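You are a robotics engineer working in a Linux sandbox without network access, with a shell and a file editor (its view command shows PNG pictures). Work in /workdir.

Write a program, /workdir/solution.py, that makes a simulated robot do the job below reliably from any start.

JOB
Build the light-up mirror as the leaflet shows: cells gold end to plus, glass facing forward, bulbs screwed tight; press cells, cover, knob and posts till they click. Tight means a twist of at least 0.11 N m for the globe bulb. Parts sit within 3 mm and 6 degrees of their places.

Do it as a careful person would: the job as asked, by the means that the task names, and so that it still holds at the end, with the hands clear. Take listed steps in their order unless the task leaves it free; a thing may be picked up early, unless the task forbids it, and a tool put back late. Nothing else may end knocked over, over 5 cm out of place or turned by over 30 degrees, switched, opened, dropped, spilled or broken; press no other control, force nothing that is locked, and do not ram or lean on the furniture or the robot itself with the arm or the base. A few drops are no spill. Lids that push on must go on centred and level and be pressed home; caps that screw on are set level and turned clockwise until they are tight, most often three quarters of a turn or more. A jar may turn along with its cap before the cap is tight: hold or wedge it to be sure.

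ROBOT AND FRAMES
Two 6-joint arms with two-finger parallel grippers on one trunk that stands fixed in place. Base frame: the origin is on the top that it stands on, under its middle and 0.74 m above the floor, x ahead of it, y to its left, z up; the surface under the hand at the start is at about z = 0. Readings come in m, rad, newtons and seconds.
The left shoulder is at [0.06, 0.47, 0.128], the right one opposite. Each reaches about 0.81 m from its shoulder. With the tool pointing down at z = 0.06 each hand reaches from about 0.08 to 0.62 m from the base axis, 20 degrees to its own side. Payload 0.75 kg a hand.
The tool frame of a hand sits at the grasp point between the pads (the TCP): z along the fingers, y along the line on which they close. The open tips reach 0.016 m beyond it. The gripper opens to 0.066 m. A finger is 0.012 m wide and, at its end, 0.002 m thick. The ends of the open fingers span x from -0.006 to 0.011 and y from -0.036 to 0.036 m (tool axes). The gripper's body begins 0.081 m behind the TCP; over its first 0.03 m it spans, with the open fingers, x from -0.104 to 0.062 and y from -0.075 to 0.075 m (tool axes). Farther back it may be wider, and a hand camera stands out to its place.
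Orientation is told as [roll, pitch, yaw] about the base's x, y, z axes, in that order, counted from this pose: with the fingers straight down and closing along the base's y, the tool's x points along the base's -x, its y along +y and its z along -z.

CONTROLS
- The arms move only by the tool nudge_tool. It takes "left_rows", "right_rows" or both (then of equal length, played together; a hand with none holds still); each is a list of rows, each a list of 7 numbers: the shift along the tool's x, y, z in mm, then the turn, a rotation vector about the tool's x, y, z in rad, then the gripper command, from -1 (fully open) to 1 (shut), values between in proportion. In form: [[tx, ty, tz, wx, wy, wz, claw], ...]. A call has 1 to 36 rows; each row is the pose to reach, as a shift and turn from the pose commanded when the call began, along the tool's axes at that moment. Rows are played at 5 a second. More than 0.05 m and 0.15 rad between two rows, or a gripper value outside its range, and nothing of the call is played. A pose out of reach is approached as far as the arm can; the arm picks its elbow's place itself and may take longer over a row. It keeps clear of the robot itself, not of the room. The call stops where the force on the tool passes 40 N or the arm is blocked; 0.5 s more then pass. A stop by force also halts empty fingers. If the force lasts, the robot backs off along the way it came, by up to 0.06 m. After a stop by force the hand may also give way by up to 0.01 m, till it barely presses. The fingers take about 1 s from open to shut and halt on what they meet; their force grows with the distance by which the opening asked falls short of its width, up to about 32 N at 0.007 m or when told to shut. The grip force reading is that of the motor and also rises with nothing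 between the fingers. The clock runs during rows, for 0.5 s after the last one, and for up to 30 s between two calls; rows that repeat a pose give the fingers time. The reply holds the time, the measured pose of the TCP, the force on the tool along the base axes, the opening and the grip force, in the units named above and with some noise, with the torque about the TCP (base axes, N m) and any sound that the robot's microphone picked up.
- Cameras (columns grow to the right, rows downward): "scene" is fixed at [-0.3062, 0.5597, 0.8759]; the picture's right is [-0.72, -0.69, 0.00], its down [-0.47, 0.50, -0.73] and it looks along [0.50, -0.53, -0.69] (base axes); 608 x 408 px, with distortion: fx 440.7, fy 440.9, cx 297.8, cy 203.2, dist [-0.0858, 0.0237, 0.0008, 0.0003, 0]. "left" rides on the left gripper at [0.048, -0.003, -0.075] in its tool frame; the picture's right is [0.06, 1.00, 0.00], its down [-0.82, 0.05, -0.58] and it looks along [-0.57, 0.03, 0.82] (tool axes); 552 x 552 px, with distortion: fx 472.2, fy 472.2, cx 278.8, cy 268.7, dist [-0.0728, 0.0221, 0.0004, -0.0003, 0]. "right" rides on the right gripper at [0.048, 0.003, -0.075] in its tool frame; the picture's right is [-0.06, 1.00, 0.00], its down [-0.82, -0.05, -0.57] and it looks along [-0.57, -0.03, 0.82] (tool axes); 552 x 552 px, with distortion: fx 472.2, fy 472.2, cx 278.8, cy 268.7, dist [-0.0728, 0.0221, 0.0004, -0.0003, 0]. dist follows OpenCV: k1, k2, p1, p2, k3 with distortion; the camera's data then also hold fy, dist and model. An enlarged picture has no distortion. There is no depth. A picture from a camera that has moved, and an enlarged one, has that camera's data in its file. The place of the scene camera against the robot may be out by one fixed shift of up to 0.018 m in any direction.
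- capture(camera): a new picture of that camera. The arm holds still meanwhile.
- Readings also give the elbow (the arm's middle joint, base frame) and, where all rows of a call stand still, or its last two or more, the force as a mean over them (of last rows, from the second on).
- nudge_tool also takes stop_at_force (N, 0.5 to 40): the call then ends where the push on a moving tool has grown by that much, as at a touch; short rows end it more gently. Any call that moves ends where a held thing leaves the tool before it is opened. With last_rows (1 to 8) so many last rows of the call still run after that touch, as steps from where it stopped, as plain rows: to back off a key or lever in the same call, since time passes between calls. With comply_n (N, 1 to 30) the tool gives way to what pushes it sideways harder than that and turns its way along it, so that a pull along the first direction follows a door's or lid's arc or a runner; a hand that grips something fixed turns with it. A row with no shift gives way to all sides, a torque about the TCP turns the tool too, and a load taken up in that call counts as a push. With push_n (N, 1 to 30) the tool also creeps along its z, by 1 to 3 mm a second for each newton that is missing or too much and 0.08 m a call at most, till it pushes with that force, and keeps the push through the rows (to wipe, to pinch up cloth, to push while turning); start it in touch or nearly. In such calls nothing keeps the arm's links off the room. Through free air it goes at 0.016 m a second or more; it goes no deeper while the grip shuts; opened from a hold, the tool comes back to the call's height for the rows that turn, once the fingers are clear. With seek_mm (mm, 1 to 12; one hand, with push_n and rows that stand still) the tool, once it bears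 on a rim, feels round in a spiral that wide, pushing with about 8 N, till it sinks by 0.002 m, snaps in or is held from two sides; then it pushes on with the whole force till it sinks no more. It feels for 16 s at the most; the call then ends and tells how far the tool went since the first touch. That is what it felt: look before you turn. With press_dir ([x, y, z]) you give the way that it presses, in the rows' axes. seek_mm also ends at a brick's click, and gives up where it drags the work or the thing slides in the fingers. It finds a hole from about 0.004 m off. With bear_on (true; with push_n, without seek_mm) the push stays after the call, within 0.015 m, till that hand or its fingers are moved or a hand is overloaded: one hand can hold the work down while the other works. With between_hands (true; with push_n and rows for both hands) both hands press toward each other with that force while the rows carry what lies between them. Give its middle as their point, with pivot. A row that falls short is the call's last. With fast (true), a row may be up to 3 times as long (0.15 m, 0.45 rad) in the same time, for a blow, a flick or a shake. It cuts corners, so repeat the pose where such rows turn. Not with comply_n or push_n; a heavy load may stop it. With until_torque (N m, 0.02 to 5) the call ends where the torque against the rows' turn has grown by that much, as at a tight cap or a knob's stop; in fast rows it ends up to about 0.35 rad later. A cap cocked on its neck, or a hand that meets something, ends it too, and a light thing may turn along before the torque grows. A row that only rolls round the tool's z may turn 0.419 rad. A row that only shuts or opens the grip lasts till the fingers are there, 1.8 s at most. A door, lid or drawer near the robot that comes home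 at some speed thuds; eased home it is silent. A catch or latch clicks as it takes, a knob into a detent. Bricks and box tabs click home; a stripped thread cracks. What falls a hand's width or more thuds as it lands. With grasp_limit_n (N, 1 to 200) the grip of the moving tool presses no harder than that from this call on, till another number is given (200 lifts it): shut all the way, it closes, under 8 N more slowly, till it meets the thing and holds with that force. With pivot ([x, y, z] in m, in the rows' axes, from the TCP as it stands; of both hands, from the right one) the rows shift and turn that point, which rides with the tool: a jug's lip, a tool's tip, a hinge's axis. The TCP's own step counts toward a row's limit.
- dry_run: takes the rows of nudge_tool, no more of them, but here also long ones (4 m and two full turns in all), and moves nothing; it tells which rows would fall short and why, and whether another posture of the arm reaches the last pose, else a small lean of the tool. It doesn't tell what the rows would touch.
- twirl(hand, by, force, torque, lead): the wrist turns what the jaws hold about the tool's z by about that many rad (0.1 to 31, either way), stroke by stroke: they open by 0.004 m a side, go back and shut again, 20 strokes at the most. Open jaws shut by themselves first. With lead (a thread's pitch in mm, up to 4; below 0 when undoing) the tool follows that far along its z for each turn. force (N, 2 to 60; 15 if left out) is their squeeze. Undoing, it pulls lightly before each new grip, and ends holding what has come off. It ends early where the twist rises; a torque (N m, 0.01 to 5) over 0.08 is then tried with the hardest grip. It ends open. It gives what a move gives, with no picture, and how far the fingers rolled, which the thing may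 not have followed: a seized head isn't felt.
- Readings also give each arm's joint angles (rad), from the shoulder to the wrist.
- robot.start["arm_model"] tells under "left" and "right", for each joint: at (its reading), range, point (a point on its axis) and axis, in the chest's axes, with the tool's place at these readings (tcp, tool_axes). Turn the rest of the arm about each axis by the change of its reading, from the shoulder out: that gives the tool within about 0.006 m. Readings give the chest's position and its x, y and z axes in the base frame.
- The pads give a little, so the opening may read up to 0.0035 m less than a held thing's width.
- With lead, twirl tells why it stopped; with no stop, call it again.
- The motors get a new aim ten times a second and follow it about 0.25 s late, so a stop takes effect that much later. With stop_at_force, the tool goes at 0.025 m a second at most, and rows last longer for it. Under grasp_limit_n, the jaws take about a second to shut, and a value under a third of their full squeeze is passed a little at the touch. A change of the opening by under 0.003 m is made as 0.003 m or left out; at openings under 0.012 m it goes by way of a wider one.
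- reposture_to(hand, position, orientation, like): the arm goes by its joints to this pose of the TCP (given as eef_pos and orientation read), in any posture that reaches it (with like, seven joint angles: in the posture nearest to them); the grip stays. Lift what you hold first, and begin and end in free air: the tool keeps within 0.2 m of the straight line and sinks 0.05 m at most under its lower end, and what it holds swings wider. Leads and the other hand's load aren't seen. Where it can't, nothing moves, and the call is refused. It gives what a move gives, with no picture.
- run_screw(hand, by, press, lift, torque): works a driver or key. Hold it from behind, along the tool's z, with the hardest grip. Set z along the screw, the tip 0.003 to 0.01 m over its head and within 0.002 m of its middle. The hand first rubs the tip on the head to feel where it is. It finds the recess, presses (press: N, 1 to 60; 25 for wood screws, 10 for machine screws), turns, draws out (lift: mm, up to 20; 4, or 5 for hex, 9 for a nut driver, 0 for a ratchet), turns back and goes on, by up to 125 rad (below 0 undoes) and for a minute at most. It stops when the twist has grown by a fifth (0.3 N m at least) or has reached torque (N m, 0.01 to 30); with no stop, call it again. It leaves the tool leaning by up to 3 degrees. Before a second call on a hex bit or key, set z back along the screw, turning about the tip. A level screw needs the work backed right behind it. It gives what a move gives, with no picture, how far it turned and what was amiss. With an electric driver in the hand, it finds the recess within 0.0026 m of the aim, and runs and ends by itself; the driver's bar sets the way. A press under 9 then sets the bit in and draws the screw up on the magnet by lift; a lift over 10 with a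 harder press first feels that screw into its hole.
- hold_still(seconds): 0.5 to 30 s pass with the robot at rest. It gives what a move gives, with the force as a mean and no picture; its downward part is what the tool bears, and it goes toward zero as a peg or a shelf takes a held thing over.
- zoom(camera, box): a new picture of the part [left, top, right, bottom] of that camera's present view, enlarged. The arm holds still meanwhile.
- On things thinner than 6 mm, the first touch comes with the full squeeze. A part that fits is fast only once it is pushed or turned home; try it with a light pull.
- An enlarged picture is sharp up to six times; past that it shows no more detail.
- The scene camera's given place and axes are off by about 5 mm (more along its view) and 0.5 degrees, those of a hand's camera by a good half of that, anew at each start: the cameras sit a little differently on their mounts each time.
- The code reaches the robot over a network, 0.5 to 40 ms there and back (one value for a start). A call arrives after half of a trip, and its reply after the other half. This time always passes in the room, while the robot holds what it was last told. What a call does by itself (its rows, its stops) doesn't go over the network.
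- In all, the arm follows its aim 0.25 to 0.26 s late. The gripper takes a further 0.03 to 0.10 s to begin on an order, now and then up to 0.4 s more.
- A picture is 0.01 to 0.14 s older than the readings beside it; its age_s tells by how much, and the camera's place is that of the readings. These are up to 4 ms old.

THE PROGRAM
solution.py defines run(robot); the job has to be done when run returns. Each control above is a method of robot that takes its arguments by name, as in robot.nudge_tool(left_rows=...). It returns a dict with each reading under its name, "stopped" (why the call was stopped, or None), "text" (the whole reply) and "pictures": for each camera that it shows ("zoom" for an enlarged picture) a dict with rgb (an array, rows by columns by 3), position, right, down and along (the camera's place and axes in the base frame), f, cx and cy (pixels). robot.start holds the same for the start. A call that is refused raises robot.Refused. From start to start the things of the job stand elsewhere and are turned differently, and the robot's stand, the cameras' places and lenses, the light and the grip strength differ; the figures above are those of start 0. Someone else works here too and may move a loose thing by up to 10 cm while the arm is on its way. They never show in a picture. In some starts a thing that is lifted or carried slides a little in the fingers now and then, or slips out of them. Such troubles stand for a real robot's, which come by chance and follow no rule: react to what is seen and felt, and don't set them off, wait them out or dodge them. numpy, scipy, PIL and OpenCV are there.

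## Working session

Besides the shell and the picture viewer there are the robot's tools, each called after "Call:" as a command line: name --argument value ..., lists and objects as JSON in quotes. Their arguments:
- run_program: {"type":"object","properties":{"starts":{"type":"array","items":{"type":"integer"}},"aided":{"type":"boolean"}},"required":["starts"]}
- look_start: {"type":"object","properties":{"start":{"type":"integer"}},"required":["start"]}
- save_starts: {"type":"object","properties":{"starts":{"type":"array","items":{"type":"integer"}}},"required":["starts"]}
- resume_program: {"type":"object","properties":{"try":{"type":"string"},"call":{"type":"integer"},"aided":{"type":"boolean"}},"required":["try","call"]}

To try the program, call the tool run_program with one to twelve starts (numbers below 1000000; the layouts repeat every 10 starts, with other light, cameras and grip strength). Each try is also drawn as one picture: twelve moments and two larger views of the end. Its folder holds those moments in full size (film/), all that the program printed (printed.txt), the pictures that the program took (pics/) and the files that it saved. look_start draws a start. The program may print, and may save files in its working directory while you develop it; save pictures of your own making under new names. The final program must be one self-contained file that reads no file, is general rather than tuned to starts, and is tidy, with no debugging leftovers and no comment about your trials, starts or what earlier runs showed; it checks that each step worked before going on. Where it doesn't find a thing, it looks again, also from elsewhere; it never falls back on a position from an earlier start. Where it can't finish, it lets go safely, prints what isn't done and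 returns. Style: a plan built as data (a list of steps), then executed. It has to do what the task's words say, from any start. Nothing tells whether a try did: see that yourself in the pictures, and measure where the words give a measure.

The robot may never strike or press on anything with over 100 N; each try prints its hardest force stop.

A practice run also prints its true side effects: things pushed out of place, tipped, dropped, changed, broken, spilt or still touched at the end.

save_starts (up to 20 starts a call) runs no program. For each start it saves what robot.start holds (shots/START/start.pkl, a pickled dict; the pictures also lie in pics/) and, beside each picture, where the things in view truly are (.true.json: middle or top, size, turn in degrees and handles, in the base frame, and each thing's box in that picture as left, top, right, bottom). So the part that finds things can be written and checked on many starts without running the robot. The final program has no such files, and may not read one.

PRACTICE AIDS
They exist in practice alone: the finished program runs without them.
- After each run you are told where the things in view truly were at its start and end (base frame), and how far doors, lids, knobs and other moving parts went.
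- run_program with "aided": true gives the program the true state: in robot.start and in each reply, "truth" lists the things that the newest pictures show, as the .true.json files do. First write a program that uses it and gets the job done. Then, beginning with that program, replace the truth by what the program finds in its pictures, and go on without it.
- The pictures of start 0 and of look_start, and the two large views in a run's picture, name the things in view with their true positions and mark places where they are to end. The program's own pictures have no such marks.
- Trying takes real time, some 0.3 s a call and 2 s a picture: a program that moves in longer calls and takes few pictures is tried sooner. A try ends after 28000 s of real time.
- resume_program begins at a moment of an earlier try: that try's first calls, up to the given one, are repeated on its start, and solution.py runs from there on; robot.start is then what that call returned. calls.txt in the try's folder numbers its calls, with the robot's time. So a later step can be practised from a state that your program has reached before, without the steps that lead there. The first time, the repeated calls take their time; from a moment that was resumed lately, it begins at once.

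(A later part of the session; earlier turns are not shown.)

```bash
cd /workdir && cat src/s1_core.py
```

```text
"""Builds the light-up mirror with two arms.

One Kalman filter holds the errors of arms and cameras and the place of every part. It is corrected
by fitting the parts' outlines to pictures. The job is a list of steps (PLAN); for each, one hand
fetches and fits the part while the other hand's camera watches. Lengths are in mm, angles in rad.
"""
from collections import defaultdict
from contextlib import suppress
from dataclasses import dataclass
from functools import cached_property, partial
from itertools import chain, islice, product
from operator import itemgetter
from types import SimpleNamespace

import cv2
import numpy as np
from scipy.spatial import ConvexHull
from scipy.spatial.distance import cdist

DEG = np.pi / 180
X, Y, Z = np.eye(3)
AROUND = np.r_[np.eye(3), -np.eye(3)] * 20      # points by which to compare two poses
AFAR = np.array([-300.0, 200, 500])             # any eye from which to take points of an outline
norm, first = np.linalg.norm, itemgetter(0)


class Trouble(Exception):
    """A step did not go as it should."""


class Lost(Trouble):
    """A thing is nowhere to be seen."""


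class NoWay(Trouble):
    """An arm cannot get to where it should."""


# ---------------------------------------------------------------- rigid motions

def pose(place=(0, 0, 0), turn=(0, 0, 0)):
    """The 4 x 4 pose with this place and rotation vector."""
    m = np.eye(4)
    m[:3, :3] = cv2.Rodrigues(np.array(turn, float))[0]
    m[:3, 3] = place
    return m


def turned(axis, angle):
    return pose(turn=axis * angle)


def raised(m, height):
    return pose(Z * height) @ m


def frame(x, y, z, place):
    """The pose with about these axes."""
    u, _, v = np.linalg.svd(np.c_[x, y, z])
    m = pose(place)
    m[:3, :3] = u @ v
    return m


def inverse(m):
    out = np.eye(4)
    out[:3, :3] = m[:3, :3].T
    out[:3, 3] = -m[:3, :3].T @ m[:3, 3]
    return out


def apply(m, points):
    return np.asarray(points, float) @ m[:3, :3].T + m[:3, 3]


def rotation_vector(m):
    return cv2.Rodrigues(np.ascontiguousarray(m[:3, :3]))[0].ravel()


def partly(motion, share):
    return pose(motion[:3, 3] * share, rotation_vector(motion) * share)


def unit(v):
    return v / norm(v)


def adjoint(m):
    """Takes a small (shift, turn) in the axes of m to the same motion about the world's origin."""
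    x, y, z = m[:3, 3]
    out = np.zeros((6, 6))
    out[:3, :3] = out[3:, 3:] = m[:3, :3]
    out[:3, 3:] = np.array([[0, -z, y], [z, 0, -x], [-y, x, 0]]) @ m[:3, :3]
    return out


def grid(reach, step):
    """Shifts along x and y, up to reach (one number or two)."""
    xs, ys = (np.arange(-r, r + step / 2, step) for r in np.ones(2) * reach)
    return np.stack(np.meshgrid(xs, ys, [0]), -1).reshape(-1, 3)


def spread(shift, turn):
    """Six standard deviations from a shift in mm and a turn in degrees (one or three of each)."""
    return np.r_[np.ones(3) * shift, np.ones(3) * turn * DEG]


# ---------------------------------------------------------------- shapes

class Solid:
    """A convex body that hides what lies behind it, except through the openings in its top."""

    def __init__(self, corners, openings=()):
        self.corners = np.array(corners, float)
        self.faces = np.unique(ConvexHull(self.corners).equations.round(6), axis=0)
        self.openings = np.array(openings, float).reshape(-1, 4)

    def gap(self, points):
        return (points @ self.faces[:, :3].T + self.faces[:, 3]).max(-1)

    def hides(self, eye, points):
        at_eye = self.faces[:, :3] @ eye + self.faces[:, 3] + 0.35
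        rate = (points - eye) @ self.faces[:, :3].T
        crossing = -at_eye / np.where(abs(rate) < 1e-9, 1e-9, rate)
        enter = np.where(rate < -1e-9, crossing, 0).max(1).clip(0)
        leave = np.where(rate < -1e-9, 1, crossing).min(1).clip(None, 1)
        hidden = enter < leave
        entry = eye + enter[:, None] * (points - eye)
        for opening in self.openings:
            within = [(abs(p[:, :2] - opening[:2]) < opening[2:] + 0.2).all(1) for p in (entry, points)]
            hidden &= ~(within[0] & within[1])
        return hidden


def unhidden(eye, points, bodies):
    """Which points no body hides from eye. A body is a pose with a list of solids."""
    free = np.ones(len(points), bool)
    for place, solids in bodies:
        to_body = inverse(place)
        own_eye, ends = apply(to_body, eye), apply(to_body, points)
        for solid in solids:
            free[free] = ~solid.hides(own_eye, ends[free])
    return free


def split_like(sets, mask):
    """Cuts a mask of the stacked sets into one for each."""
    return np.split(mask, np.cumsum([len(points) for points in sets])[:-1])


def corners(low, high):
    return [(x, y, z) for x in (low[0], high[0]) for y in (low[1], high[1]) for z in (low[2], high[2])]


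def circle(centre, radius, axis, count):
    """Points on a circle, and its direction at each."""
    u = unit(np.cross(axis, X if abs(axis[0]) < 0.7 else Y))
    v = np.cross(axis, u)
    a = np.linspace(0, 2 * np.pi, count, endpoint=False)[:, None]
    return centre + radius * (np.cos(a) * u + np.sin(a) * v), np.cos(a) * v - np.sin(a) * u


class Shape:
    """What a thing shows to a camera: edges, round outlines, coloured spots and solids."""

    def __init__(self, step=1.5, rests=((0, 0, 0),), axis=None):
        self.step = step        # the distance between the points of its outline
        self.rests = rests      # the ways in which it may lie, as turns in degrees
        self.axis = axis        # the axis about which it is round, if any
        self.edges, self.rods, self.balls, self.solids, self.spots = [], [], [], [], {}

    def _along(self, a, b):
        count = max(2, int(norm(b - a) / self.step + 0.37))
        return a + (np.arange(count)[:, None] + 0.5) / count * (b - a)

    def line(self, a, b):
        a, b = np.array(a, float), np.array(b, float)
        points = self._along(a, b)
        self.edges.append((points, np.tile(unit(b - a), (len(points), 1))))

    def rectangle(self, centre, half_x, half_y, trim=1.0):
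        x, y, z = centre
        for k in (1, -1):
            self.line((x + k * half_x, y - half_y + trim, z), (x + k * half_x, y + half_y - trim, z))
            self.line((x - half_x + trim, y + k * half_y, z), (x + half_x - trim, y + k * half_y, z))

    def ring(self, centre, radius, axis=Z):
        self.edges.append(circle(centre, radius, axis, max(16, int(6 * radius / self.step))))

    def rod(self, a, b, radius):
        """The outline of a cylinder, or of a rounded edge."""
        a, b = np.array(a, float), np.array(b, float)
        self.rods.append((self._along(a, b), unit(b - a), radius))

    def ball(self, centre, radius):
        self.balls.append((np.array(centre, float), radius))
        bands = [circle(centre + Z * radius * np.sin(a), radius * np.cos(a), Z, 12)[0]
                 for a in np.linspace(-1.3, 1.3, 7)]
        self.solids.append(Solid(np.vstack(bands)))

    def cylinder(self, a, b, radius):
        """The outline and the solid of a cylinder, without its rims."""
        axis = unit(np.subtract(b, a))
        self.rod(a, b, radius)
        self.solids.append(Solid(np.vstack([circle(end, radius, axis, 24)[0] for end in (a, b)])))

    def block(self, low, high, trim=1.0):
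        """The twelve edges and the solid of a box."""
        low, high = np.array(low, float), np.array(high, float)
        self.solids.append(Solid(corners(low, high)))
        for start in np.array(corners(low, high)):
            for k, axis in enumerate((X, Y, Z)):
                if start[k] == low[k] and high[k] - low[k] > 2 * trim + 1:
                    self.line(start + axis * trim, start + axis * (high[k] - low[k] - trim))

    def paint(self, colour, xs, ys, zs):
        points = np.stack(np.meshgrid(xs, ys, zs), -1).reshape(-1, 3)
        self.spots[colour] = np.vstack([self.spots.get(colour, np.zeros((0, 3))), points])

    def outline(self, eye):
        """Points on all edges and on the outlines as seen from eye, with their directions."""
        parts = list(self.edges)
        for points, axis, radius in self.rods:
            to_eye = eye - points[0] - axis * ((eye - points[0]) @ axis)
            sine = min(1.0, radius / norm(to_eye))
            across = np.cross(axis, unit(to_eye)) * np.sqrt(1 - sine ** 2)
            for k in (1, -1):
                parts.append((points + radius * (sine * unit(to_eye) + k * across), np.tile(axis, (len(points), 1))))
        for centre, radius in self.balls:
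            to_eye, sine = unit(eye - centre), radius / norm(eye - centre)
            parts.append(circle(centre + to_eye * radius * sine, radius * np.sqrt(1 - sine ** 2), to_eye, 72))
        return np.vstack([p for p, _ in parts]), np.vstack([d for _, d in parts])

    def corners(self):
        return np.vstack([solid.corners for solid in self.solids])

    def middle(self):
        return (self.corners().min(0) + self.corners().max(0)) / 2

    def resting(self, rest, angle, spot):
        """The pose in which the shape stands on spot in that way, turned by angle."""
        place = turned(Z, angle) @ pose(turn=np.array(rest) * DEG)
        return pose(spot - np.r_[apply(place, self.middle())[:2], apply(place, self.corners())[:, 2].min()]) @ place

    def levelled(self, place):
        """The pose that looks like place and, if the shape is round, has its next axis as high as can be."""
        if self.axis is None:
            return place
        side = np.roll(self.axis, 1)
        return place @ turned(self.axis, np.arctan2(place[2, :3] @ np.cross(self.axis, side), place[2, :3] @ side))


# ---------------------------------------------------------------- pictures

# Each colour as (red against green, yellow against blue), in logarithms, how far these may stray, and its brightest.
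COLOURS = {"pink": (0.27, 0.14, 0.08, 0.11, 255), "wood": (0.14, 0.24, 0.06, 0.10, 255),
           "gold": (0.19, 0.50, 0.11, 0.24, 255), "blue": (-0.20, -0.40, 0.24, 0.30, 255),
           "white": (0.04, 0.09, 0.06, 0.10, 255), "slate": (0.04, 0.02, 0.06, 0.09, 105)}
CHANCE = 0.3        # how well a place in a picture matches by chance


class Picture:
    """An undistorted picture, as brightness and two colour contrasts."""

    def __init__(self, camera, shot):
        self.camera, self.rgb, self.cast = camera, shot["rgb"], np.median(camera.casts, axis=0)
        self.focal, self.centre = shot["f"], np.array([shot["cx"], shot["cy"]])
        self.size = np.array(self.rgb.shape[1::-1])
        red, green, blue = cv2.split(np.log(cv2.GaussianBlur(self.rgb.astype(np.float32), (0, 0), 0.7) + 25))
        self.layers = np.dstack([(red + green + blue) / 3, red - green, (red + green) / 2 - blue])
        grain = np.median(norm(self.layers[:, 2:] - self.layers[:, :-2], axis=2)) / 2
        self.faint = max(0.008, 2.2 * float(grain))

    def project(self, points):
        return points[..., :2] / points[..., 2:].clip(1) * self.focal + self.centre

    def shows(self, pixels):
        return ((pixels > 4) & (pixels < self.size - 5)).all(-1)

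    def sample(self, pixels):
        pixels = pixels.astype(np.float32)
        return cv2.remap(self.layers, pixels[..., 0], pixels[..., 1], cv2.INTER_LINEAR, None, cv2.BORDER_REPLICATE)

    def edges(self, pixels, normals, reach):
        """The offsets and strengths of the four strongest edges along each normal."""
        steps = np.arange(-reach - 2, reach + 3, dtype=float)
        lines = pixels[:, None] + steps[:, None] * normals[:, None]
        along = normals[:, None, ::-1] * (-1, 1)
        profile = sum(self.sample(lines + k * along) for k in (-1.5, 0, 1.5)) / 3
        slope = norm(profile[:, 2:] - profile[:, :-2], axis=2) / 2
        a, b, c = slope[:, :-2], slope[:, 1:-1], slope[:, 2:]
        peaks = np.where((b > a) & (b >= c) & (b > self.faint), b, 0)
        best = np.arange(len(pixels))[:, None], np.argsort(-peaks, 1)[:, :4]
        between = (a - c)[best] / np.minimum(2 * (a - 2 * b + c)[best], -1e-9) * (peaks[best] > 0)
        return steps[2:-2][best[1]] + between, peaks[best].clip(0, 0.07)

    def maps(self, slack, colours, blots=()):
        """For eight directions: how well an edge across it lies within slack pixels, leaving out those at the blots.
        Then the maps of the colours. All have a border that says nothing."""
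        kept = np.ones(self.rgb.shape[:2], np.float32)
        for pixel in blots:
            cv2.circle(kept, (int(pixel[0]), int(pixel[1])), 3, 0, -1)
        smooth = cv2.GaussianBlur(self.layers, (0, 0), 0.8)
        right, down = cv2.Sobel(smooth, -1, 1, 0) / 8, cv2.Sobel(smooth, -1, 0, 1) / 8
        disc = cv2.getStructuringElement(cv2.MORPH_ELLIPSE, (2 * int(slack / 2 + 0.5) + 1,) * 2)
        maps = []
        for angle in np.arange(8) * np.pi / 8:
            c, s = np.float32([np.cos(angle), np.sin(angle)])
            across = norm(right * c + down * s, axis=2) - norm(down * c - right * s, axis=2)
            maps.append(cv2.GaussianBlur(cv2.dilate((across / 0.025).clip(0, 1) * kept, disc), (0, 0), 0.5 + slack / 3))
        maps += [self.colour_map(colour) for colour in colours]
        return np.pad(np.float32(maps), ((0, 0), (1, 1), (1, 1)), constant_values=CHANCE)

    def scores(self, maps, probes, shifts):
        """For each shift of the probes (world point, map, weight): their weighted sum in the maps."""
        to_camera = inverse(self.camera.pose)
        points = np.float32(apply(to_camera, probes[:, :3])) + np.float32(shifts @ to_camera[:3, :3].T)[:, None]
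        pixels = np.clip(self.project(points) + 1.5, 0, self.size + 1).astype(int)
        return maps[probes[:, 3].astype(int), pixels[..., 1], pixels[..., 0]] @ probes[:, 4]

    def colour_map(self, colour):
        *middle, stray_red, stray_yellow, brightest = COLOURS[colour]
        contrast = cv2.GaussianBlur(self.layers, (0, 0), 1.5)
        miss = norm((contrast[..., 1:] - self.cast - middle) / (stray_red, stray_yellow), axis=2)
        brightness = np.exp(contrast[..., 0]) - 25
        return (1.8 - miss).clip(0, 1) * (brightness > 30) * (brightness < brightest + 1)


# ---------------------------------------------------------------- what is believed about the world

SLIDE = spread((1, 1, 0.15), (0.15, 0.15, 1))      # a small slide along the x-y plane


class Belief:
    """Mean and covariance of the errors of all links, six numbers for each."""

    def __init__(self):
        self.mean, self.cov = np.zeros(0), np.zeros((0, 0))


class Link:
    """An uncertain pose in a chain of frames."""

    def __init__(self, belief, anchor, deviation):
        self.belief, self.at = belief, slice(len(belief.mean), len(belief.mean) + 6)
        belief.mean, belief.cov = np.pad(belief.mean, (0, 6)), np.pad(belief.cov, (0, 6))
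        self.reset(anchor, deviation)

    @property
    def error(self):
        return self.belief.mean[self.at]

    def reset(self, anchor, deviation):
        self.anchor = anchor
< truncated lines 355-520 >
...      if masks[thing].sum() < 8:
                    continue
                points, pixels, normals, lengths = self.trace(picture, thing, place, masks[thing])
                gradient = self._gradient(picture, points, normals)
                if thing not in bands:
                    relative = jacobian - picture.camera.locate()[1]
                    doubt = (gradient @ (relative @ self.belief.cov @ relative.T) * gradient).sum(1)
                    bands[thing] = np.clip(1.3 * np.sqrt(doubt.mean()), 1.5, widest)
                band = bands[thing] ** max(0, 1 - turn / 7)
                offsets, strengths = picture.edges(pixels, normals, int(2.5 * band) + 1)
                shares = strengths * np.exp(-0.5 * (offsets / band) ** 2)
                trust = shares.sum(1) / (shares.sum(1) + 0.01)
                misses = (shares * offsets).sum(1) / (shares.sum(1) + 1e-12)
                terms.append((thing, points, gradient, misses, trust * (lengths / 4).clip(0, 1) / (4 * band ** 2)))
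            cov = self._solve(picture, prior, terms)
        return cov

    def judge(self, picture, thing):
        place = thing.pose
        outline, spots = self.visible(picture, thing, place)
        if outline.sum() < 8:
            return Sight()
        _, pixels, normals, lengths = self.trace(picture, thing, place, outline)
        offsets, strengths = picture.edges(pixels, normals, 2)
        slack = max(1.3, 0.4 * np.percentile(lengths, 80) / thing.shape.step)
        hits = ((abs(offsets) < slack) & (strengths > 0)).any(1)
        matches = [match for colour, pixels in spots.items() for match in picture.colour_map(colour)[pixels]]
        return Sight(lengths.sum(), lengths @ hits / lengths.sum(), np.mean(matches) if len(matches) > 3 else 1.0)

    def fit(self, picture, things=None, start=None, widest=14):
        """Corrects the belief by the things that the picture bears out, and tells how well it shows each."""
        things = [t for t in things or self.things if t.known]
        prior, sights = self.belief.mean.copy(), {}
        things = [t for t in things if self.visible(picture, t, t.pose)[0].sum() >= 8]
        while things:
            self.belief.mean = (prior if start is None else start).copy()
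            cov = self._align(picture, things, prior, widest)
            sights.update({t: self.judge(picture, t) for t in things})
            if all(sights[t].good for t in things):
                self.belief.cov = cov
                break
            things = [t for t in things if sights[t].good]
            self.belief.mean = prior.copy()
        return defaultdict(Sight, sights)

    def look(self, camera, focus=None, span=None):
        return self.fit(self.snap(camera, focus, span))

    def search(self, picture, things, plane, reach, angles, step):
        """The likeliest motions of a group of things along the x-y plane of the frame plane."""
        slack = step * picture.focal / max(apply(inverse(picture.camera.pose), plane[:3, 3])[2], 60)
        colours = sorted({colour for thing in things for colour in thing.shape.spots})
        maps = picture.maps(slack, colours)
        shifts = grid(reach, step)
        found = []
        for angle in angles:
            motion = plane @ turned(Z, angle) @ inverse(plane)
            probes = self.probes(picture, [(thing, motion @ thing.pose) for thing in things], colours)
            scores = picture.scores(maps, probes, shifts @ plane[:3, :3].T) / max(probes[:, 4].sum(), 1)
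            for _ in range(2 if len(angles) > 1 else 4):
                best = scores.argmax()
                found.append((scores[best], plane @ pose(shifts[best], Z * angle) @ inverse(plane)))
                scores[norm(shifts - shifts[best], axis=1) < 4 * step] = 0
        return [motion for _, motion in sorted(found, key=first, reverse=True)]

    def probes(self, picture, placed, colours, others=()):
        """A thinned set of the points that things would show at these places, behind other bodies:
        rows of world point, number of its map and weight. The weights sum to the pixels of outline in view."""
        eye = picture.camera.pose[:3, 3]
        bodies = [(place, thing.shape.solids) for thing, place in placed] + list(others)
        edges, spots = [], [np.zeros((0, 5))]
        for thing, place in placed:
            sets = [thing.shape.outline(apply(inverse(place), eye))[0], *thing.shape.spots.values()]
            masks = split_like(sets, unhidden(eye, apply(place, np.vstack(sets)), bodies))
            points, _, normals, lengths = self.trace(picture, thing, place, masks[0])
            edges.append(np.c_[points, np.round(np.arctan2(*normals.T[::-1]) * 8 / np.pi) % 8, lengths])
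            for colour, own, mask in zip(thing.shape.spots, sets[1:], masks[1:]):
                spots.append(np.c_[apply(place, own), np.tile((8 + colours.index(colour), 1), (len(own), 1))][mask])
        edges, spots = np.vstack(edges), np.vstack(spots)
        probes = []
        for group, count, share in ((edges, 170, 0.65), (spots, 50, 0.35)):
            group = group[::len(group) // count + 1]
            probes.append(np.c_[group[:, :4], group[:, 4] * share * edges[:, 4].sum() / max(group[:, 4].sum(), 1)])
        return np.vstack(probes)

    def _mean_for(self, picture, things, motion):
        """The likeliest errors with which the things would appear as if they had made that motion."""
        prior = self.belief.mean.copy()
        to_camera = inverse(picture.camera.pose) @ motion
        marks = {t: t.shape.corners()[::len(t.shape.corners()) // 16 + 1] for t in things}
        aims = {t: picture.project(apply(to_camera @ t.pose, marks[t])) for t in things}
        for _ in range(4):
            terms = []
            for thing in things:
                points = apply(thing.pose, marks[thing])
                misses = aims[thing] - picture.project(apply(inverse(picture.camera.pose), points))
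                points, normals = points.repeat(2, 0), np.tile(np.eye(2), (len(points), 1))
                weights = picture.shows(aims[thing]).repeat(2) / 4.0
                terms.append((thing, points, self._gradient(picture, points, normals), misses.ravel(), weights))
            self._solve(picture, prior, terms)
        mean, self.belief.mean = self.belief.mean, prior
        return mean

    def remember(self, thing):
        """A function that brings back what is believed now, with the present place of thing."""
        mean, cov, anchor, parent = self.belief.mean.copy(), self.belief.cov.copy(), thing.link.anchor, thing.parent

        def bring_back():
            self.belief.mean, self.belief.cov, thing.link.anchor, thing.parent = mean.copy(), cov.copy(), anchor, parent
        return bring_back

    def acquire(self, picture, things, plane, reach, angles, step, deviation=None, bar=0.0):
        """Searches for a group of things and tells the quality of the match, or 0 if none is above bar.
        With a deviation (in the axes of plane), the first of them is taken to have moved;
        without, the miss is put down to the errors of arm and camera."""
        chief, place, was_known = things[0], things[0].pose, [t.known for t in things]
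        for thing in things:
            thing.known = True
        undo, results = self.remember(chief), []
        tried = [apply(place, chief.shape.corners())] if bar else []
        for motion in self.search(picture, things, plane, reach, angles, step):
            marks = apply(motion @ place, chief.shape.corners())
            if len(tried) == 4 or any(abs(marks - other).max() < 1.5 * step for other in tried):
                continue
            tried.append(marks)
            if deviation is None:
                sights = self.fit(picture, things, self._mean_for(picture, things, motion), widest=7)
            else:
                chief.hang(chief.parent, motion @ place, deviation, motion @ plane)
                sights = self.fit(picture, things, widest=7)
            if sights[chief].good:
                quality = np.average([sights[t].quality for t in things], weights=[sights[t].length for t in things])
                results += [(quality, self.remember(chief))] if quality > bar else []
            undo()
        if not results:
            for thing, known in zip(things, was_known):
                thing.known = known
        quality, adopt = max(results, key=first, default=(0, undo))
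        adopt()
        return quality

    def follow(self, picture, thing, plane):
        """Fits the picture. If it shows thing poorly, tries whether that has slid along the y of plane,
        and then whether it has moved in that plane in any way."""
        sights = self.fit(picture)
        searches = (0.85, (0, 24), np.zeros(1), 1), (0.68, 20, np.arange(-24, 25, 3) * DEG, 2.5)
        for enough, reach, angles, doubt in searches:
            old, undo = sights[thing], self.remember(thing)
            if old.length < 40 or old.edges > enough:
                break
            self.acquire(picture, [thing], plane, reach, angles, 2, doubt * SLIDE, max(0.5, old.quality + 0.08))
            new = self.judge(picture, thing)
            if new.quality > 0.5 and new.length * (new.edges - 0.3) > 1.2 * old.length * (old.edges - 0.3):
                sights[thing] = new
            else:
                undo()
        return sights


class Hunt:
    """The search, in several pictures at once, for a part that may lie in any way."""

    def __init__(self, cell, part):
        self.cell, self.vision, self.part, self.chance = cell, cell.vision, part, cell.chance
        self.colours, self.views, self.maps = list(part.shape.spots), [], []
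        self.points = part.shape.outline(AFAR)[0][::3]

    @property
    def nests(self):
        """The places made for the part, but for those in which another of its kind sits."""
        others = [t.pose for t in self.cell.things if t.name == self.part.name and t is not self.part]
        nests = [host.pose @ place for host, place in self.cell.nests[self.part.name]]
        return [nest for nest in nests if all(norm((nest - other)[:3, 3]) > 12 for other in others)]

    def add(self, picture):
        """Keeps a picture, with its camera's pose, the bodies in it and the edges that other things explain."""
        things = [t for t in self.cell.things if t.known and t is not self.part]
        bodies = [(t.pose, t.shape.solids) for t in things]
        bodies += [body for arm in self.cell.arms for body in arm.bodies(picture.camera)]
        blots = [self.vision.trace(picture, t, t.pose, self.vision.visible(picture, t, t.pose)[0])[1] for t in things]
        picture.camera = SimpleNamespace(pose=picture.camera.pose)
        self.views = self.views[-3:] + [(picture, bodies, np.vstack(blots))]

    def _prepare(self, spot, slack):
        """Makes the maps that allow for a miss of slack mm at spot."""
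        self.maps = [picture.maps(slack * picture.focal / norm(spot - picture.camera.pose[:3, 3]), self.colours, blots)
                     for picture, _, blots in self.views]

    def _scores(self, place, shifts, behind=True):
        """For each shift of the part from place: how many mm of its outline the pictures bear out beyond chance."""
        total = 0
        for (picture, bodies, _), maps in zip(self.views, self.maps):
            probes = self.vision.probes(picture, [(self.part, place)], self.colours, bodies if behind else ())
            scale = norm(place[:3, 3] - picture.camera.pose[:3, 3]) / picture.focal
            total += (picture.scores(maps, probes, shifts) - 1.3 * CHANCE * probes[:, 4].sum()) * scale
        return total

    def match(self, place):
        """The share of the part that the pictures bear out at that pose."""
        borne, whole = 0, 100
        for (picture, bodies, _), maps in zip(self.views, self.maps):
            probes = self.vision.probes(picture, [(self.part, place)], self.colours, bodies)
            borne += picture.scores(maps, probes, np.zeros((1, 3)))[0]
            whole += probes[:, 4].sum()
        return borne / whole

    def scan(self, spot, reach, step):
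        """The likeliest poses in which the part rests on the table or on a holder, within reach of spot."""
        shape, shifts, found = self.part.shape, grid(reach, step), []
        shifts[:, 2] = self.cell.heights(spot + shifts)
        radius = norm(shape.corners() - shape.middle(), axis=1).max()
        self._prepare(spot * (1, 1, 0), step)
        for rest, angle in product(shape.rests, np.linspace(0, 2 * np.pi, max(16, int(radius * 0.9)), endpoint=False)):
            place = shape.resting(rest, angle, spot * (1, 1, 0))
            scores = self._scores(place, shifts, False)
            for _ in range(3):
                best = scores.argmax()
                found.append((scores[best], pose(shifts[best]) @ place))
                scores[norm(shifts - shifts[best], axis=1) < 4 * step] = -np.inf
        return self._best(found, 24, 12)

    def _best(self, found, count, apart):
        """The best of some scored poses that differ from each other by more than apart.
        Those that lie as deep inside something, other than in a place made for the part, are left out."""
        shape, kept = self.part.shape, []
        distances, to_nests = self.cell.clearance([self.part]), [inverse(nest) for nest in self.nests]
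        for _, place in sorted(found, key=first, reverse=True):
            place = shape.levelled(place)
            points = apply(place, self.points)
            sunk = points[np.minimum(distances(points), points[:, 2]) < -2 - 1.5 * apart]
            fits = (np.min([solid.gap(apply(m, sunk)) for m in to_nests for solid in shape.solids], 0) < 12).all()
            if fits and all(abs(apply(place - other, shape.middle() + AROUND)).max() > apart for other in kept):
                kept.append(place)
            if len(kept) == count:
                break
        return kept

    def refine(self, places):
        """Improves poses by ever smaller changes, picked by chance, and gives the best few."""
        middle = pose(self.part.shape.middle())
        for shift, turn, count in ((7, 20, 12), (4, 12, 8), (2.5, 7, 6), (1.5, 4, 4), (0.8, 2, 3)):
            self._prepare((places[0] @ middle)[:3, 3], 0.4 + shift / 2)
            found = []
            for place in places:
                trials = []
                for size in (0, *[turn * DEG] * (160 // len(places))):
                    trial = place @ middle @ pose(turn=self.chance.normal(0, size, 3) / 1.5) @ inverse(middle)
                    shifts = self.chance.normal(0, shift, (250, 3)) * np.linspace(0, 1.3, 250)[:, None]
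                    scores = self._scores(trial, shifts)
                    trials.append((scores.max(), pose(shifts[scores.argmax()]) @ trial))
                found += sorted(trials, key=first, reverse=True)[:2]
            places = self._best(found, count, 1.5 * shift) or places
        return places
```

```bash
cd /workdir && sed -n 352,522p src/s1_core.py
```

```text
    def reset(self, anchor, deviation):
        self.anchor = anchor
        self.fade(0, deviation)

    def fade(self, keep, deviation):
        """Keeps only that share of what is known about this link."""
        self.belief.mean[self.at] *= keep
        self.belief.cov[self.at] *= keep
        self.belief.cov[:, self.at] *= keep
        self.loosen(deviation * np.sqrt(1 - keep ** 2))

    def loosen(self, deviation, axes=np.eye(4)):
        self.belief.cov[self.at, self.at] += adjoint(axes) * deviation ** 2 @ adjoint(axes).T

    def after(self, parent):
        """Pose and Jacobian (world motion per error) of the frame that this link hangs on parent."""
        start, jacobian = parent.locate() if parent else (np.eye(4), np.zeros((6, len(self.belief.mean))))
        end = start @ self.anchor @ pose(self.error[:3], self.error[3:])
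        jacobian[:, self.at] = adjoint(end)
        return end, jacobian


class Thing:
    """Something that stands on the table (parent None), in another thing or in a hand."""

    def __init__(self, belief, name, shape, parent=None, place=np.eye(4), deviation=spread(0, 0)):
        self.name, self.shape, self.parent = name, shape, parent
        self.link = Link(belief, place, deviation)
        self.known = False

    def locate(self):
        return self.link.after(self.parent)

    @property
    def pose(self):
        return self.locate()[0]

    @property
    def middle(self):
        return apply(self.pose, self.shape.middle())

    def hang(self, parent, world_pose, deviation, axes=None):
        self.parent = parent
        self.link.reset(inverse(parent.pose) @ world_pose if parent else world_pose, np.zeros(6))
        self.loosen(deviation, axes)

    def loosen(self, deviation, axes=None):
        """Allows for a motion along and about these axes of the world, or else along and about its own."""
        self.link.loosen(deviation, np.eye(4) if axes is None else inverse(self.pose) @ axes)


class Camera(Thing):
    def __init__(self, belief, name, shot, parent, parent_pose, deviation):
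        place = frame(shot["right"], shot["down"], shot["along"], np.array(shot["position"]) * 1000)
        super().__init__(belief, name, None, parent, inverse(parent_pose) @ place, deviation)
        self.focal, self.centre = shot["f"], np.array([shot["cx"], shot["cy"]])
        self.size = np.array(shot["rgb"].shape[1::-1])
        self.casts = [np.zeros(2)]      # by how much the contrasts of known colours were off in its pictures


@dataclass
class Sight:
    """How well a picture bears out a thing's believed pose."""
    length: float = 0.0     # pixels of outline in view
    edges: float = 0.0      # the share of them that lies on edges
    colour: float = 1.0     # the share of its coloured spots that have their colour

    @property
    def quality(self):
        return self.edges * (0.4 + 0.6 * self.colour)

    @property
    def good(self):
        return self.length > 40 and self.edges > (0.42 if self.colour > 0.4 else 0.72)


class Vision:
    """Takes pictures and corrects the belief by them."""

    def __init__(self, cell):
        self.cell, self.belief, self.arms, self.things = cell, cell.belief, cell.arms, cell.things

    def snap(self, camera, focus=None, span=None):
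        """A picture of the whole view, or of about span mm round the point focus."""
        low, high = np.zeros(2), camera.size
        if focus is not None:
            point = apply(inverse(camera.pose), focus)
            share = np.clip(span * camera.focal / max(point[2], 1) / camera.size.min(), 0.2, 1)
            middle = point[:2] / max(point[2], 1) * camera.focal + camera.centre
            size = np.round(camera.size * share)
            low = np.clip(np.round(middle - size / 2), 0, camera.size - size)
            high = low + size
        self.cell.come_to_rest()
        reply = self.cell.call("zoom", camera=camera.name, box=[int(v) for v in (*low, *high)])
        return Picture(camera, reply["pictures"]["zoom"])

    def _in_view(self, picture, thing, place, point_sets):
        """For each set of points of a thing at that place: which are in the picture and not hidden."""
        camera = picture.camera.pose
        points = apply(place, np.vstack(point_sets))
        local = apply(inverse(camera), points)
        free = (local[:, 2] > 30) & picture.shows(picture.project(local))
        bodies = [(place if t is thing else t.pose, t.shape.solids) for t in self.things if t.known or t is thing]
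        bodies += [body for arm in self.arms if thing in self.things for body in arm.bodies(picture.camera)]
        free[free] = unhidden(camera[:3, 3], points[free], bodies)
        return split_like(point_sets, free)

    def visible(self, picture, thing, place):
        """A mask of the visible points of a thing's outline, and the rows and columns of its spots of each colour."""
        points, _ = thing.shape.outline(apply(inverse(place), picture.camera.pose[:3, 3]))
        outline, *masks = self._in_view(picture, thing, place, [points, *thing.shape.spots.values()])
        to_camera = inverse(picture.camera.pose) @ place
        return outline, {colour: tuple(picture.project(apply(to_camera, spots[mask])).astype(int).T[::-1])
                         for (colour, spots), mask in zip(thing.shape.spots.items(), masks) if mask.any()}

    def balance(self, picture, thing):
        """Learns the camera's colour cast from a thing that has been fitted to the picture."""
        for colour, pixels in self.visible(picture, thing, thing.pose)[1].items():
            picture.camera.casts += list(picture.layers[pixels][:, 1:] - COLOURS[colour][:2])
        picture.cast = np.median(picture.camera.casts, axis=0)

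    @staticmethod
    def trace(picture, thing, place, mask):
        """World points, pixels, normals and pixel lengths of the masked points of an outline."""
        camera = picture.camera.pose
        points, directions = thing.shape.outline(apply(inverse(place), camera[:3, 3]))
        to_camera = inverse(camera) @ place
        pixels = picture.project(apply(to_camera, points[mask]))
        along = picture.project(apply(to_camera, points[mask] + 0.1 * directions[mask])) - pixels
        length = norm(along, axis=1) + 1e-9
        normals = along[:, ::-1] * (-1, 1) / length[:, None]
        return apply(place, points[mask]), pixels, normals, length * 10 * thing.shape.step

    @staticmethod
    def _gradient(picture, points, normals):
        """Pixels that each world point moves along its normal, per world motion."""
        camera = picture.camera.pose
        local = apply(inverse(camera), points)
        pull = np.c_[normals, -(normals * local[:, :2]).sum(1) / local[:, 2]] * picture.focal / local[:, 2:]
        pull = pull @ camera[:3, :3].T
        return np.c_[pull, np.cross(points, pull)]

    def _solve(self, picture, prior, terms):
        """One step of the iterated filter. Returns the covariance that goes with the new mean."""
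        count = len(prior)
        total, pull = np.zeros((count, count)), np.zeros(count)
        for thing, points, gradient, misses, weights in terms:
            relative = thing.locate()[1] - picture.camera.locate()[1]
            information = gradient.T @ (gradient * weights[:, None])
            to_world = adjoint(pose(points.mean(0)))
            floor = to_world @ np.diag(spread(0.08, 0.08) ** 2) @ to_world.T
            temper = np.linalg.inv(np.eye(6) + information @ floor)
            total += relative.T @ temper @ information @ relative
            pull += relative.T @ temper @ gradient.T @ (weights * misses)
        cov = np.linalg.solve(np.eye(count) + self.belief.cov @ total, self.belief.cov)
        self.belief.mean = prior + cov @ (pull + total @ (self.belief.mean - prior))
        return (cov + cov.T) / 2

    def _align(self, picture, things, prior, widest):
        """Draws the outlines onto the picture's edges, within an ever narrower band."""
        cov, masks, bands = self.belief.cov, {}, {}
        for turn in range(9):
            terms = []
            for thing in things:
                place, jacobian = thing.locate()
                if turn in (0, 4):
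                    masks[thing] = self.visible(picture, thing, place)[0]
                if masks[thing].sum() < 8:
                    continue
                points, pixels, normals, lengths = self.trace(picture, thing, place, masks[thing])
```

```bash
cd /workdir && cat src/s3_arm.py
```

```text
# ---------------------------------------------------------------- arms

JOINTS = [0, 1, 3, 4, 5, 6]
STIFFNESS = np.array([43, 265, 227, 15, 74, 10]) * 1000.0       # N mm per rad
SLACK = np.array([1.2, 1.2, 1.5, 4, 4, 4]) / 1000               # joint errors that change with the posture
SIDEWAYS = np.array([1, 0, 0, 1, 0, 1], bool)                   # joints that may rest while the hand goes down
MOUNT = spread((2.3, 2.3, 3.5), 0.4)                            # how far a hand's camera may be from its given place
OPEN = 66.0
PADS, TIPS, PALM = np.array([(2.5, 0, 8), (3.5, 0, 16), (0, 0, -90)])       # in the tool frame
FINGERS_DOWN = turned(Y, np.pi)
FINGER = [(x, y, 16) for x in (-2.5, 9.7) for y in (-0.8, 3.8)] + [(x, y, -15) for x in (-14, 17) for y in (0, 17)] \
    + [(x, y, z) for x in (-28, 31) for y in (2, 27) for z in (-48, -80)]
FINGER_SOLIDS = [Solid(np.array(FINGER) * (1, k, 1)) for k in (1, -1)]
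HAND_SOLIDS = [Solid(corners((-24, -78, -106), (24, 78, -74))), Solid(corners((20, -14, -100), (66, 14, -64))),
               Solid(corners((-106, -34, -150), (-45, 34, -95))), Solid(corners((-40, -40, -230), (40, 40, -100)))]
TIP_BALLS = np.array([(3 + k * x, r, z, r) for x, z, r in ((4.2, 12.5, 3), (5.5, 4, 4.5), (7, -6, 6.5), (8, -17, 9))
                      for k in (1, -1)])
FINGER_BALLS = np.array([(-9, 12, -32, 13), (11, 12, -32, 13), (-15, 14, -55, 15), (17, 14, -55, 15)])
HAND_BALLS = np.array([(x, y, -92, 17) for x in (-9, 9) for y in (-62, -37, -12, 12, 37, 62)]
                      + [(48, 0, -78, 15), (-78, 14, -122, 30), (-78, -14, -122, 30)]
                      + [(0, 0, -130, 36), (0, 0, -180, 40)])


def pointing(place, heading, lean=0.0):
    """A tool pose whose camera looks towards heading and whose fingers lean that way (degrees)."""
    return pose(place, Z * heading * DEG) @ turned(Y, -lean * DEG) @ FINGERS_DOWN


def reading(reply, side):
    roll, pitch, yaw = reply[side + "_orientation"]
    place = np.array(reply[side + "_eef_pos"]) * 1000
    return pose(place, Z * yaw) @ turned(Y, pitch) @ turned(X, roll) @ FINGERS_DOWN


class Arm:
    """One arm. Poses are true poses of the tool, as far as they are known; joints are as the motors read."""

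    def __init__(self, cell, side):
        start, belief = cell.robot.start, cell.belief
        model, chest = start["arm_model"][side], np.array(start["chest position"]) * 1000
        self.cell, self.side = cell, side
        self.home, self.limits = np.array(model["at"])[JOINTS], np.array(model["range"])[JOINTS]
        self.pivots = np.array(model["point"])[JOINTS] * 1000 + chest
        self.axes = np.array([unit(axis) for axis in np.array(model["axis"])[JOINTS]])
        self.twists = np.array([np.r_[np.c_[np.cross(np.eye(3), axis), np.cross(pivot, axis)], np.zeros((1, 4))]
                                for pivot, axis in zip(self.pivots, self.axes)])
        self.tool = frame(*model["tool_axes"], np.array(model["tcp"]) * 1000 + chest)
        self.foot = np.array([(*self.pivots[0, :2], z, radius) for z, radius in ((0, 85), (50, 70), (110, 55))])
        self.base = Link(belief, np.eye(4), spread((3, 3, 2), (0.5, 0.5, 0.7)))
        self.offsets = Link(belief, np.eye(4), np.array([1, 1, 1, 3, 3, 3]) * DEG)
        self.slack = Link(belief, np.eye(4), SLACK)
        self.camera = Camera(belief, side, start["pictures"][side], self, reading(start, side), MOUNT)
        self.fingers = Thing(belief, "fingers", None, self, pose(), spread(0.05, 0.02))
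        self.joints, self.fingers.known = self.home, True
        self.read(start)
        self.aim, self.lag, self.trend, self.command = self.joints, np.zeros(6), np.zeros(6), None
        self.drag = np.array([[-3, -26, -9, -3, -4, -3], [3, 0, 5, 3, 4, 3]]) / 1000
        self.opening, self.adrift = OPEN, True

    # kinematics

    def _chain(self, joints):
        """The tool's pose, and a point on and the axis of each joint."""
        angles = (joints - self.home)[:, None, None]
        steps = np.eye(4) + np.sin(angles) * self.twists + (1 - np.cos(angles)) * self.twists @ self.twists
        for k in range(1, 6):
            steps[k] = steps[k - 1] @ steps[k]
        pivots = (steps[:, :3, :3] @ self.pivots[:, :, None])[..., 0] + steps[:, :3, 3]
        return steps[5] @ self.tool, pivots, (steps[:, :3, :3] @ self.axes[:, :, None])[..., 0]

    def _invert(self, goal, joints):
        for _ in range(25):
            m, pivots, axes = self._chain(joints)
            miss = np.r_[goal[:3, 3] - m[:3, 3], rotation_vector(goal @ inverse(m))]
            if norm(miss[:3]) < 0.01 and norm(miss[3:]) < 5e-5:
                return joints
            step = np.linalg.lstsq(np.c_[np.cross(axes, m[:3, 3] - pivots), axes].T, miss, rcond=None)[0]
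            joints = joints + step * min(1, 0.4 / abs(step).max())
        return None

    def _true_chain(self, joints):
        base = pose(self.base.error[:3], self.base.error[3:])
        m, pivots, axes = self._chain(joints + self.offsets.error + self.slack.error)
        return base @ m, apply(base, pivots), axes @ base[:3, :3].T

    def locate(self):
        m, pivots, axes = self._true_chain(self.joints)
        jacobian = self.base.after(None)[1]
        jacobian[:, self.offsets.at] = jacobian[:, self.slack.at] = np.c_[np.cross(pivots, axes), axes].T
        return m, jacobian

    def pose_at(self, joints):
        return self._true_chain(joints)[0]

    @property
    def pose(self):
        return self.pose_at(self.joints)

    @property
    def pads(self):
        """The frame whose x-y plane lies between the pads, with its x level."""
        across = self.pose[:3, 1]
        level = np.cross(Z, across)
        return frame(level, np.cross(across, level), across, apply(self.pose, PADS))

    def solve(self, goal, near=None, margin=0.04):
        """The joints that truly put the tool at goal, or None."""
        error = self.offsets.error + self.slack.error
        if near is None:
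            bearing = np.arctan2(*(goal[:2, 3] - self.pivots[0, :2])[::-1])
            sideways = pose(turn=-Z * bearing)[:3, :3] @ goal[:3, 1]
            roll = np.arctan2(-sideways[0], sideways[1]) * -(self.axes[5] @ self.tool[:3, 2])
            near = np.array([bearing * self.axes[0, 2], 0, 1.8, 0, 1.3, roll])
        joints = self._invert(inverse(pose(self.base.error[:3], self.base.error[3:])) @ goal, near + error)
        return joints - error if joints is not None and self.allows(joints - error, margin) else None

    def allows(self, joints, margin):
        """Whether the joints are within their ranges, with wrist and elbow bent and the hand off the shoulder."""
        inside = (joints > self.limits[:, 0] + margin) & (joints < self.limits[:, 1] - margin)
        if not (inside.all() and joints[4] > 0.2 and joints[2] > 0.15):
            return False
        return joints[2] < 2.3 or norm(apply(self._chain(joints)[0], PALM) - self.pivots[1]) > 148 + 65 * margin

    # the room that it takes

    def balls(self, joints, opening=None, tips=True):
        """Balls (centre, radius) that enclose the fingers, the rest of the hand and the arm."""
        m, pivots, _ = self._true_chain(joints)
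        half = (self.width if opening is None else opening) / 2
        finger = np.vstack([TIP_BALLS, FINGER_BALLS]) if tips else FINGER_BALLS
        hand = np.vstack([(finger + (0, half, 0, 0)) * (1, k, 1, 1) for k in (1, -1)] + [HAND_BALLS])
        limbs = np.vstack([np.linspace(pivots[1], pivots[2], 6)[3:], np.linspace(pivots[2], pivots[4], 6)])
        return np.vstack([np.c_[apply(m, hand[:, :3]), hand[:, 3]], np.c_[limbs, np.full(9, 42)]])

    def bodies(self, camera):
        """What of this arm may stand in a camera's way, as poses with solids."""
        m = self.pose
        bodies = [(m @ pose(Y * k * self.width / 2), [solid]) for k, solid in zip((1, -1), FINGER_SOLIDS)]
        if camera is not self.camera:
            _, pivots, _ = self._true_chain(self.joints)
            cube = corners([-38] * 3, [38] * 3)
            limbs = [Solid(np.vstack([pivots[a] + cube, pivots[b] + cube])) for a, b in ((1, 2), (2, 4))]
            bodies += [(m, HAND_SOLIDS), (np.eye(4), limbs)]
        return bodies

    # moving

    def read(self, reply):
        joints = np.array(reply[self.side + "_joint angles"])[JOINTS]
        finer = self._invert(reading(reply, self.side), joints)
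        joints = finer if finer is not None and abs(finer - joints).max() < 0.02 else joints
        self.slack.fade(np.exp(-norm(joints - self.joints) / 0.7), SLACK)
        self.joints, self.width = joints, reply[self.side + "_width"] * 1000
        self.force, self.torque = norm(reply[self.side + "_ft_force"]), reply[self.side + "_wrist_torque"][2]

    def synchronise(self):
        """Makes the commanded pose known, in free air."""
        m = self._chain(self.joints)[0]
        r = (m @ FINGERS_DOWN)[:3, :3]
        angles = [np.arctan2(r[2, 1], r[2, 2]), -np.arcsin(r[2, 0]), np.arctan2(r[1, 0], r[0, 0])]
        self.aim, self.lag = self.joints, np.zeros(6)
        self.command = m
        with suppress(self.cell.robot.Refused):
            self.cell.call("reposture_to", hand=self.side, position=list(m[:3, 3] / 1000), orientation=angles,
                           like=list(np.insert(self.joints, 2, 0)))
            self.command, self.adrift = m, False

    def _drag(self, joints):
        """How far the command must lead each joint against friction, going down and going up."""
        pivots = self._chain(joints)[1]
        return self.drag * (1, norm((pivots[4] - pivots[1])[:2]) / 400, 1, 1, 1, 1)

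    def play(self, path, leads=None, **options):
        """Plays one row for each set of joints. The command leads them by their friction, and further by leads.
        False if the torque that was asked for ended it."""
        commands, last = [], self.command
        for k, joints in enumerate(path):
            self.aim, self.trend = joints, np.clip(self.trend + joints - self.aim, -0.001, 0.001)
            self.lag = np.select([self.trend <= -0.001, self.trend >= 0.001], self._drag(joints), self.lag)
            lead = self.lag + (0 if leads is None else leads[k])
            command = self._chain(np.clip(joints + lead, *(self.limits + (0.012, -0.012)).T))[0]
            step = inverse(last) @ command
            count = int(max(norm(step[:3, 3]) / 48, norm(rotation_vector(step)) / 0.145)) + 1
            commands += [last @ partly(step, i / count) for i in range(1, count + 1)]
            commands[-1] = last = command
        for done in range(0, len(commands), 36):
            steps = [inverse(self.command) @ command for command in commands[done:done + 36]]
            rows = [[*map(float, np.r_[s[:3, 3], rotation_vector(s)]), 1 - self.opening / 33] for s in steps]
            reply = self.cell.call("nudge_tool", **{self.side + "_rows": rows}, **options)
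            if "until_torque" in options and "torque" in str(reply["stopped"]):
                return False
            if reply["stopped"] or "out of reach" in reply["text"]:
                self.lose_track()
                raise Trouble(f"the {self.side} arm was stopped")
            self.command = commands[done + len(steps) - 1]
        return True

    def lose_track(self):
        """After a stop of either arm, the commanded pose is known only roughly."""
        self.command, self.aim, self.adrift = self._chain(self.joints)[0], self.joints, True
        self.lag, self.trend = np.zeros((2, 6))

    def grip(self, opening, force=200):
        self.opening = float(np.clip(opening, 0, OPEN))
        for _ in range(3):
            before = self.width
            rows = [[0, 0, 0, 0, 0, 0, 1 - self.opening / 33]] * 2
            self.cell.call("nudge_tool", **{self.side + "_rows": rows}, grasp_limit_n=force)
            if abs(self.width - self.opening) < 1.5 or abs(self.width - before) < 0.5:
                break

    def straight(self, goal, step=6.0):
        """The joints along a straight line from the present aim to goal."""
        start = self.pose_at(self.aim)
        way = inverse(start) @ goal
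        count = int(max(norm(way[:3, 3]) / step, norm(rotation_vector(way)) * 150 / step)) + 1
        path = [self.aim]
        for share in np.arange(1, count + 1) / count:
            path.append(self.solve(start @ partly(way, share), path[-1], 0.015))
            if path[-1] is None:
                raise NoWay(f"the {self.side} arm cannot reach")
        return path[1:]

    def slide(self, goal, step=6.0):
        path = self.straight(goal, step)
        self.play(path + path[-1:])

    def rise(self, height, step=6.0):
        self.slide(raised(self.pose_at(self.aim), height), step)

    def settle(self, goal, sway=0.02):
        """Comes to rest at goal from a little above, with every joint turning the way it will on going down,
        and learns from the miss how the friction holds the joints back."""
        joints, above = self.solve(goal, self.aim, 0.02), self.solve(raised(goal, 10), self.aim, 0.0)
        if joints is None or above is None:
            raise NoWay(f"the {self.side} arm cannot reach")
        back = 1.5 * (above - joints)
        back = np.where(back < -0.002, -1, 1) * np.maximum(abs(back), sway * np.array([0.8, 0.6, 0.8, 1, 1, 1]))
        if self.pose_at(joints + back)[2, 3] < goal[2, 3] + 6:
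            back += above - joints
        start = np.clip(joints + back, *(self.limits + (0.012, -0.012)).T)
        self.play([*np.linspace(self.aim, start, 4)[1:], *np.linspace(start, joints, 9), *[joints] * 3])
        way, scale = ((back < 0).astype(int), np.arange(6)), self._drag(joints)[0] / self.drag[0]
        self.drag[way] += np.clip(np.where(SIDEWAYS, 0.3, 0.45) * (joints - self.joints) / scale, -0.012, 0.012)
        self.drag += np.maximum(0, self.drag[0] - self.drag[1] + 0.001) * [[-0.5], [0.5]]

    def steady(self, goal, play, marks=((0, 0, 0),)):
        """Settles again and again, till these points of the tool lie within play of their aim, seen from above."""
        for attempt in range(8):
            self.settle(goal)
            miss = apply(self.pose, marks) - apply(goal, marks)
            note("   steady", miss.ravel(), (self.joints - self.aim) * 1000)
            if norm(miss[:, :2], axis=1).max() < play * (0.8 + attempt / 10) and abs(miss[:, 2]).max() < 2.5:
                break
        self.aim = np.where(SIDEWAYS, self.joints, self.aim)
        self.lag[SIDEWAYS] = self.trend[SIDEWAYS] = 0

    def roll(self, angle, drop=0.0, step=0.3, **options):
        """Turns the last joint clockwise, seen from above, while the hand sinks by drop. False if it was stopped."""
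        end = self.solve(raised(self.pose_at(self.aim), -drop), self.aim, 0.0) if drop else self.aim
        end = end + np.eye(6)[5] * angle * np.sign(self.axes[5] @ self.tool[:3, 2])
        path = list(np.linspace(self.aim, end, int(abs(angle) / step) + 2)[1:])
        return self.play(path + path[-1:], **options)

    def twist(self, torque):
        """Turns on, bit by bit, till the hand bears that torque at rest, and relaxes. Tells whether it got there."""
        for _ in range(30):
            self.roll(0.012)
            note("twist", self.joints[5], self.torque)
            if reached := self.torque > torque:
                break
        self.roll(-0.8 * abs(self.aim[5] - self.joints[5]))
        return reached

    def bearing(self):
        """About how hard the hand bears down, in N, from how far it is held above its aim."""
        m, pivots, axes = self._true_chain(self.joints)
        give = (np.cross(axes, m[:3, 3] - pivots)[:, 2] ** 2 / STIFFNESS).sum()
        return (m[2, 3] - self.pose_at(self.aim)[2, 3]) / max(give, 0.6)

    def _level(self):
        """Takes the height that the hand has for its aim."""
        place = self.pose_at(self.aim)
        joints = self.solve(raised(place, self.pose[2, 3] - place[2, 3]), self.aim, 0.0)
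        self.aim = self.aim if joints is None else joints

    def ease(self):
        """Ceases to bear down: each joint rests where it is."""
        self.aim, self.trend, self.lag = self.joints, np.zeros(6), self._drag(self.joints).mean(0)
        self.play([self.aim] * 2)

    def bear_down(self, at, until, limit=33):
        """Bears down ever harder on the point at, without straying sideways, until that function is true or the
        force reads over limit."""
        trim, lead = np.zeros((2, 6))
        for force in range(6, 49, 3):
            self._level()
            if until() or self.force > limit:
                break
            _, pivots, axes = self._true_chain(self.aim)
            trim += 0.5 * (self.aim - self.joints)
            before, lead = lead, trim - force * np.cross(axes, at - pivots)[:, 2] / STIFFNESS
            self.play([self.aim] * 4, [(before + lead) / 2] + [lead] * 3)
            note("press", force, self.force, self.pose[:3, 3] - self.pose_at(self.aim)[:3, 3], self.cell.heard)
        self.play([self.aim] * 3, [lead / 2, 0, 0])

    def travel(self, goal, margins=(22, 15, 9)):
        """Goes to goal through free air, the slower the less room there is."""
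        joints = self.solve(goal)
        if joints is None:
            raise NoWay(f"the {self.side} arm cannot reach")
        if self.adrift:
            self.synchronise()
        margin, stops = next(((m, stops) for m in margins if (stops := self.cell.route(self, joints, m))), (0, None))
        if not stops:
            raise NoWay(f"the {self.side} arm has no free way")
        note(f"narrow way {margin}" if margin < 22 else None)
        path, last = [], self.aim
        for stop in stops:
            path += list(np.linspace(last, stop, int(self.span(last, stop) / (2 * margin - 6)) + 2)[1:])
            last = stop
        path[-1:] = list(np.linspace(path[-2] if len(path) > 1 else self.aim, joints, 3)[1:])
        self.play(path + [joints])

    def span(self, a, b):
        """About how far the hand goes between two sets of joints."""
        reach = norm((self._chain((a + b) / 2)[0][:3, 3] - self.pivots[0])[:2])
        return norm((b - a) * (reach, reach, 350, 280, 280, 280))
```

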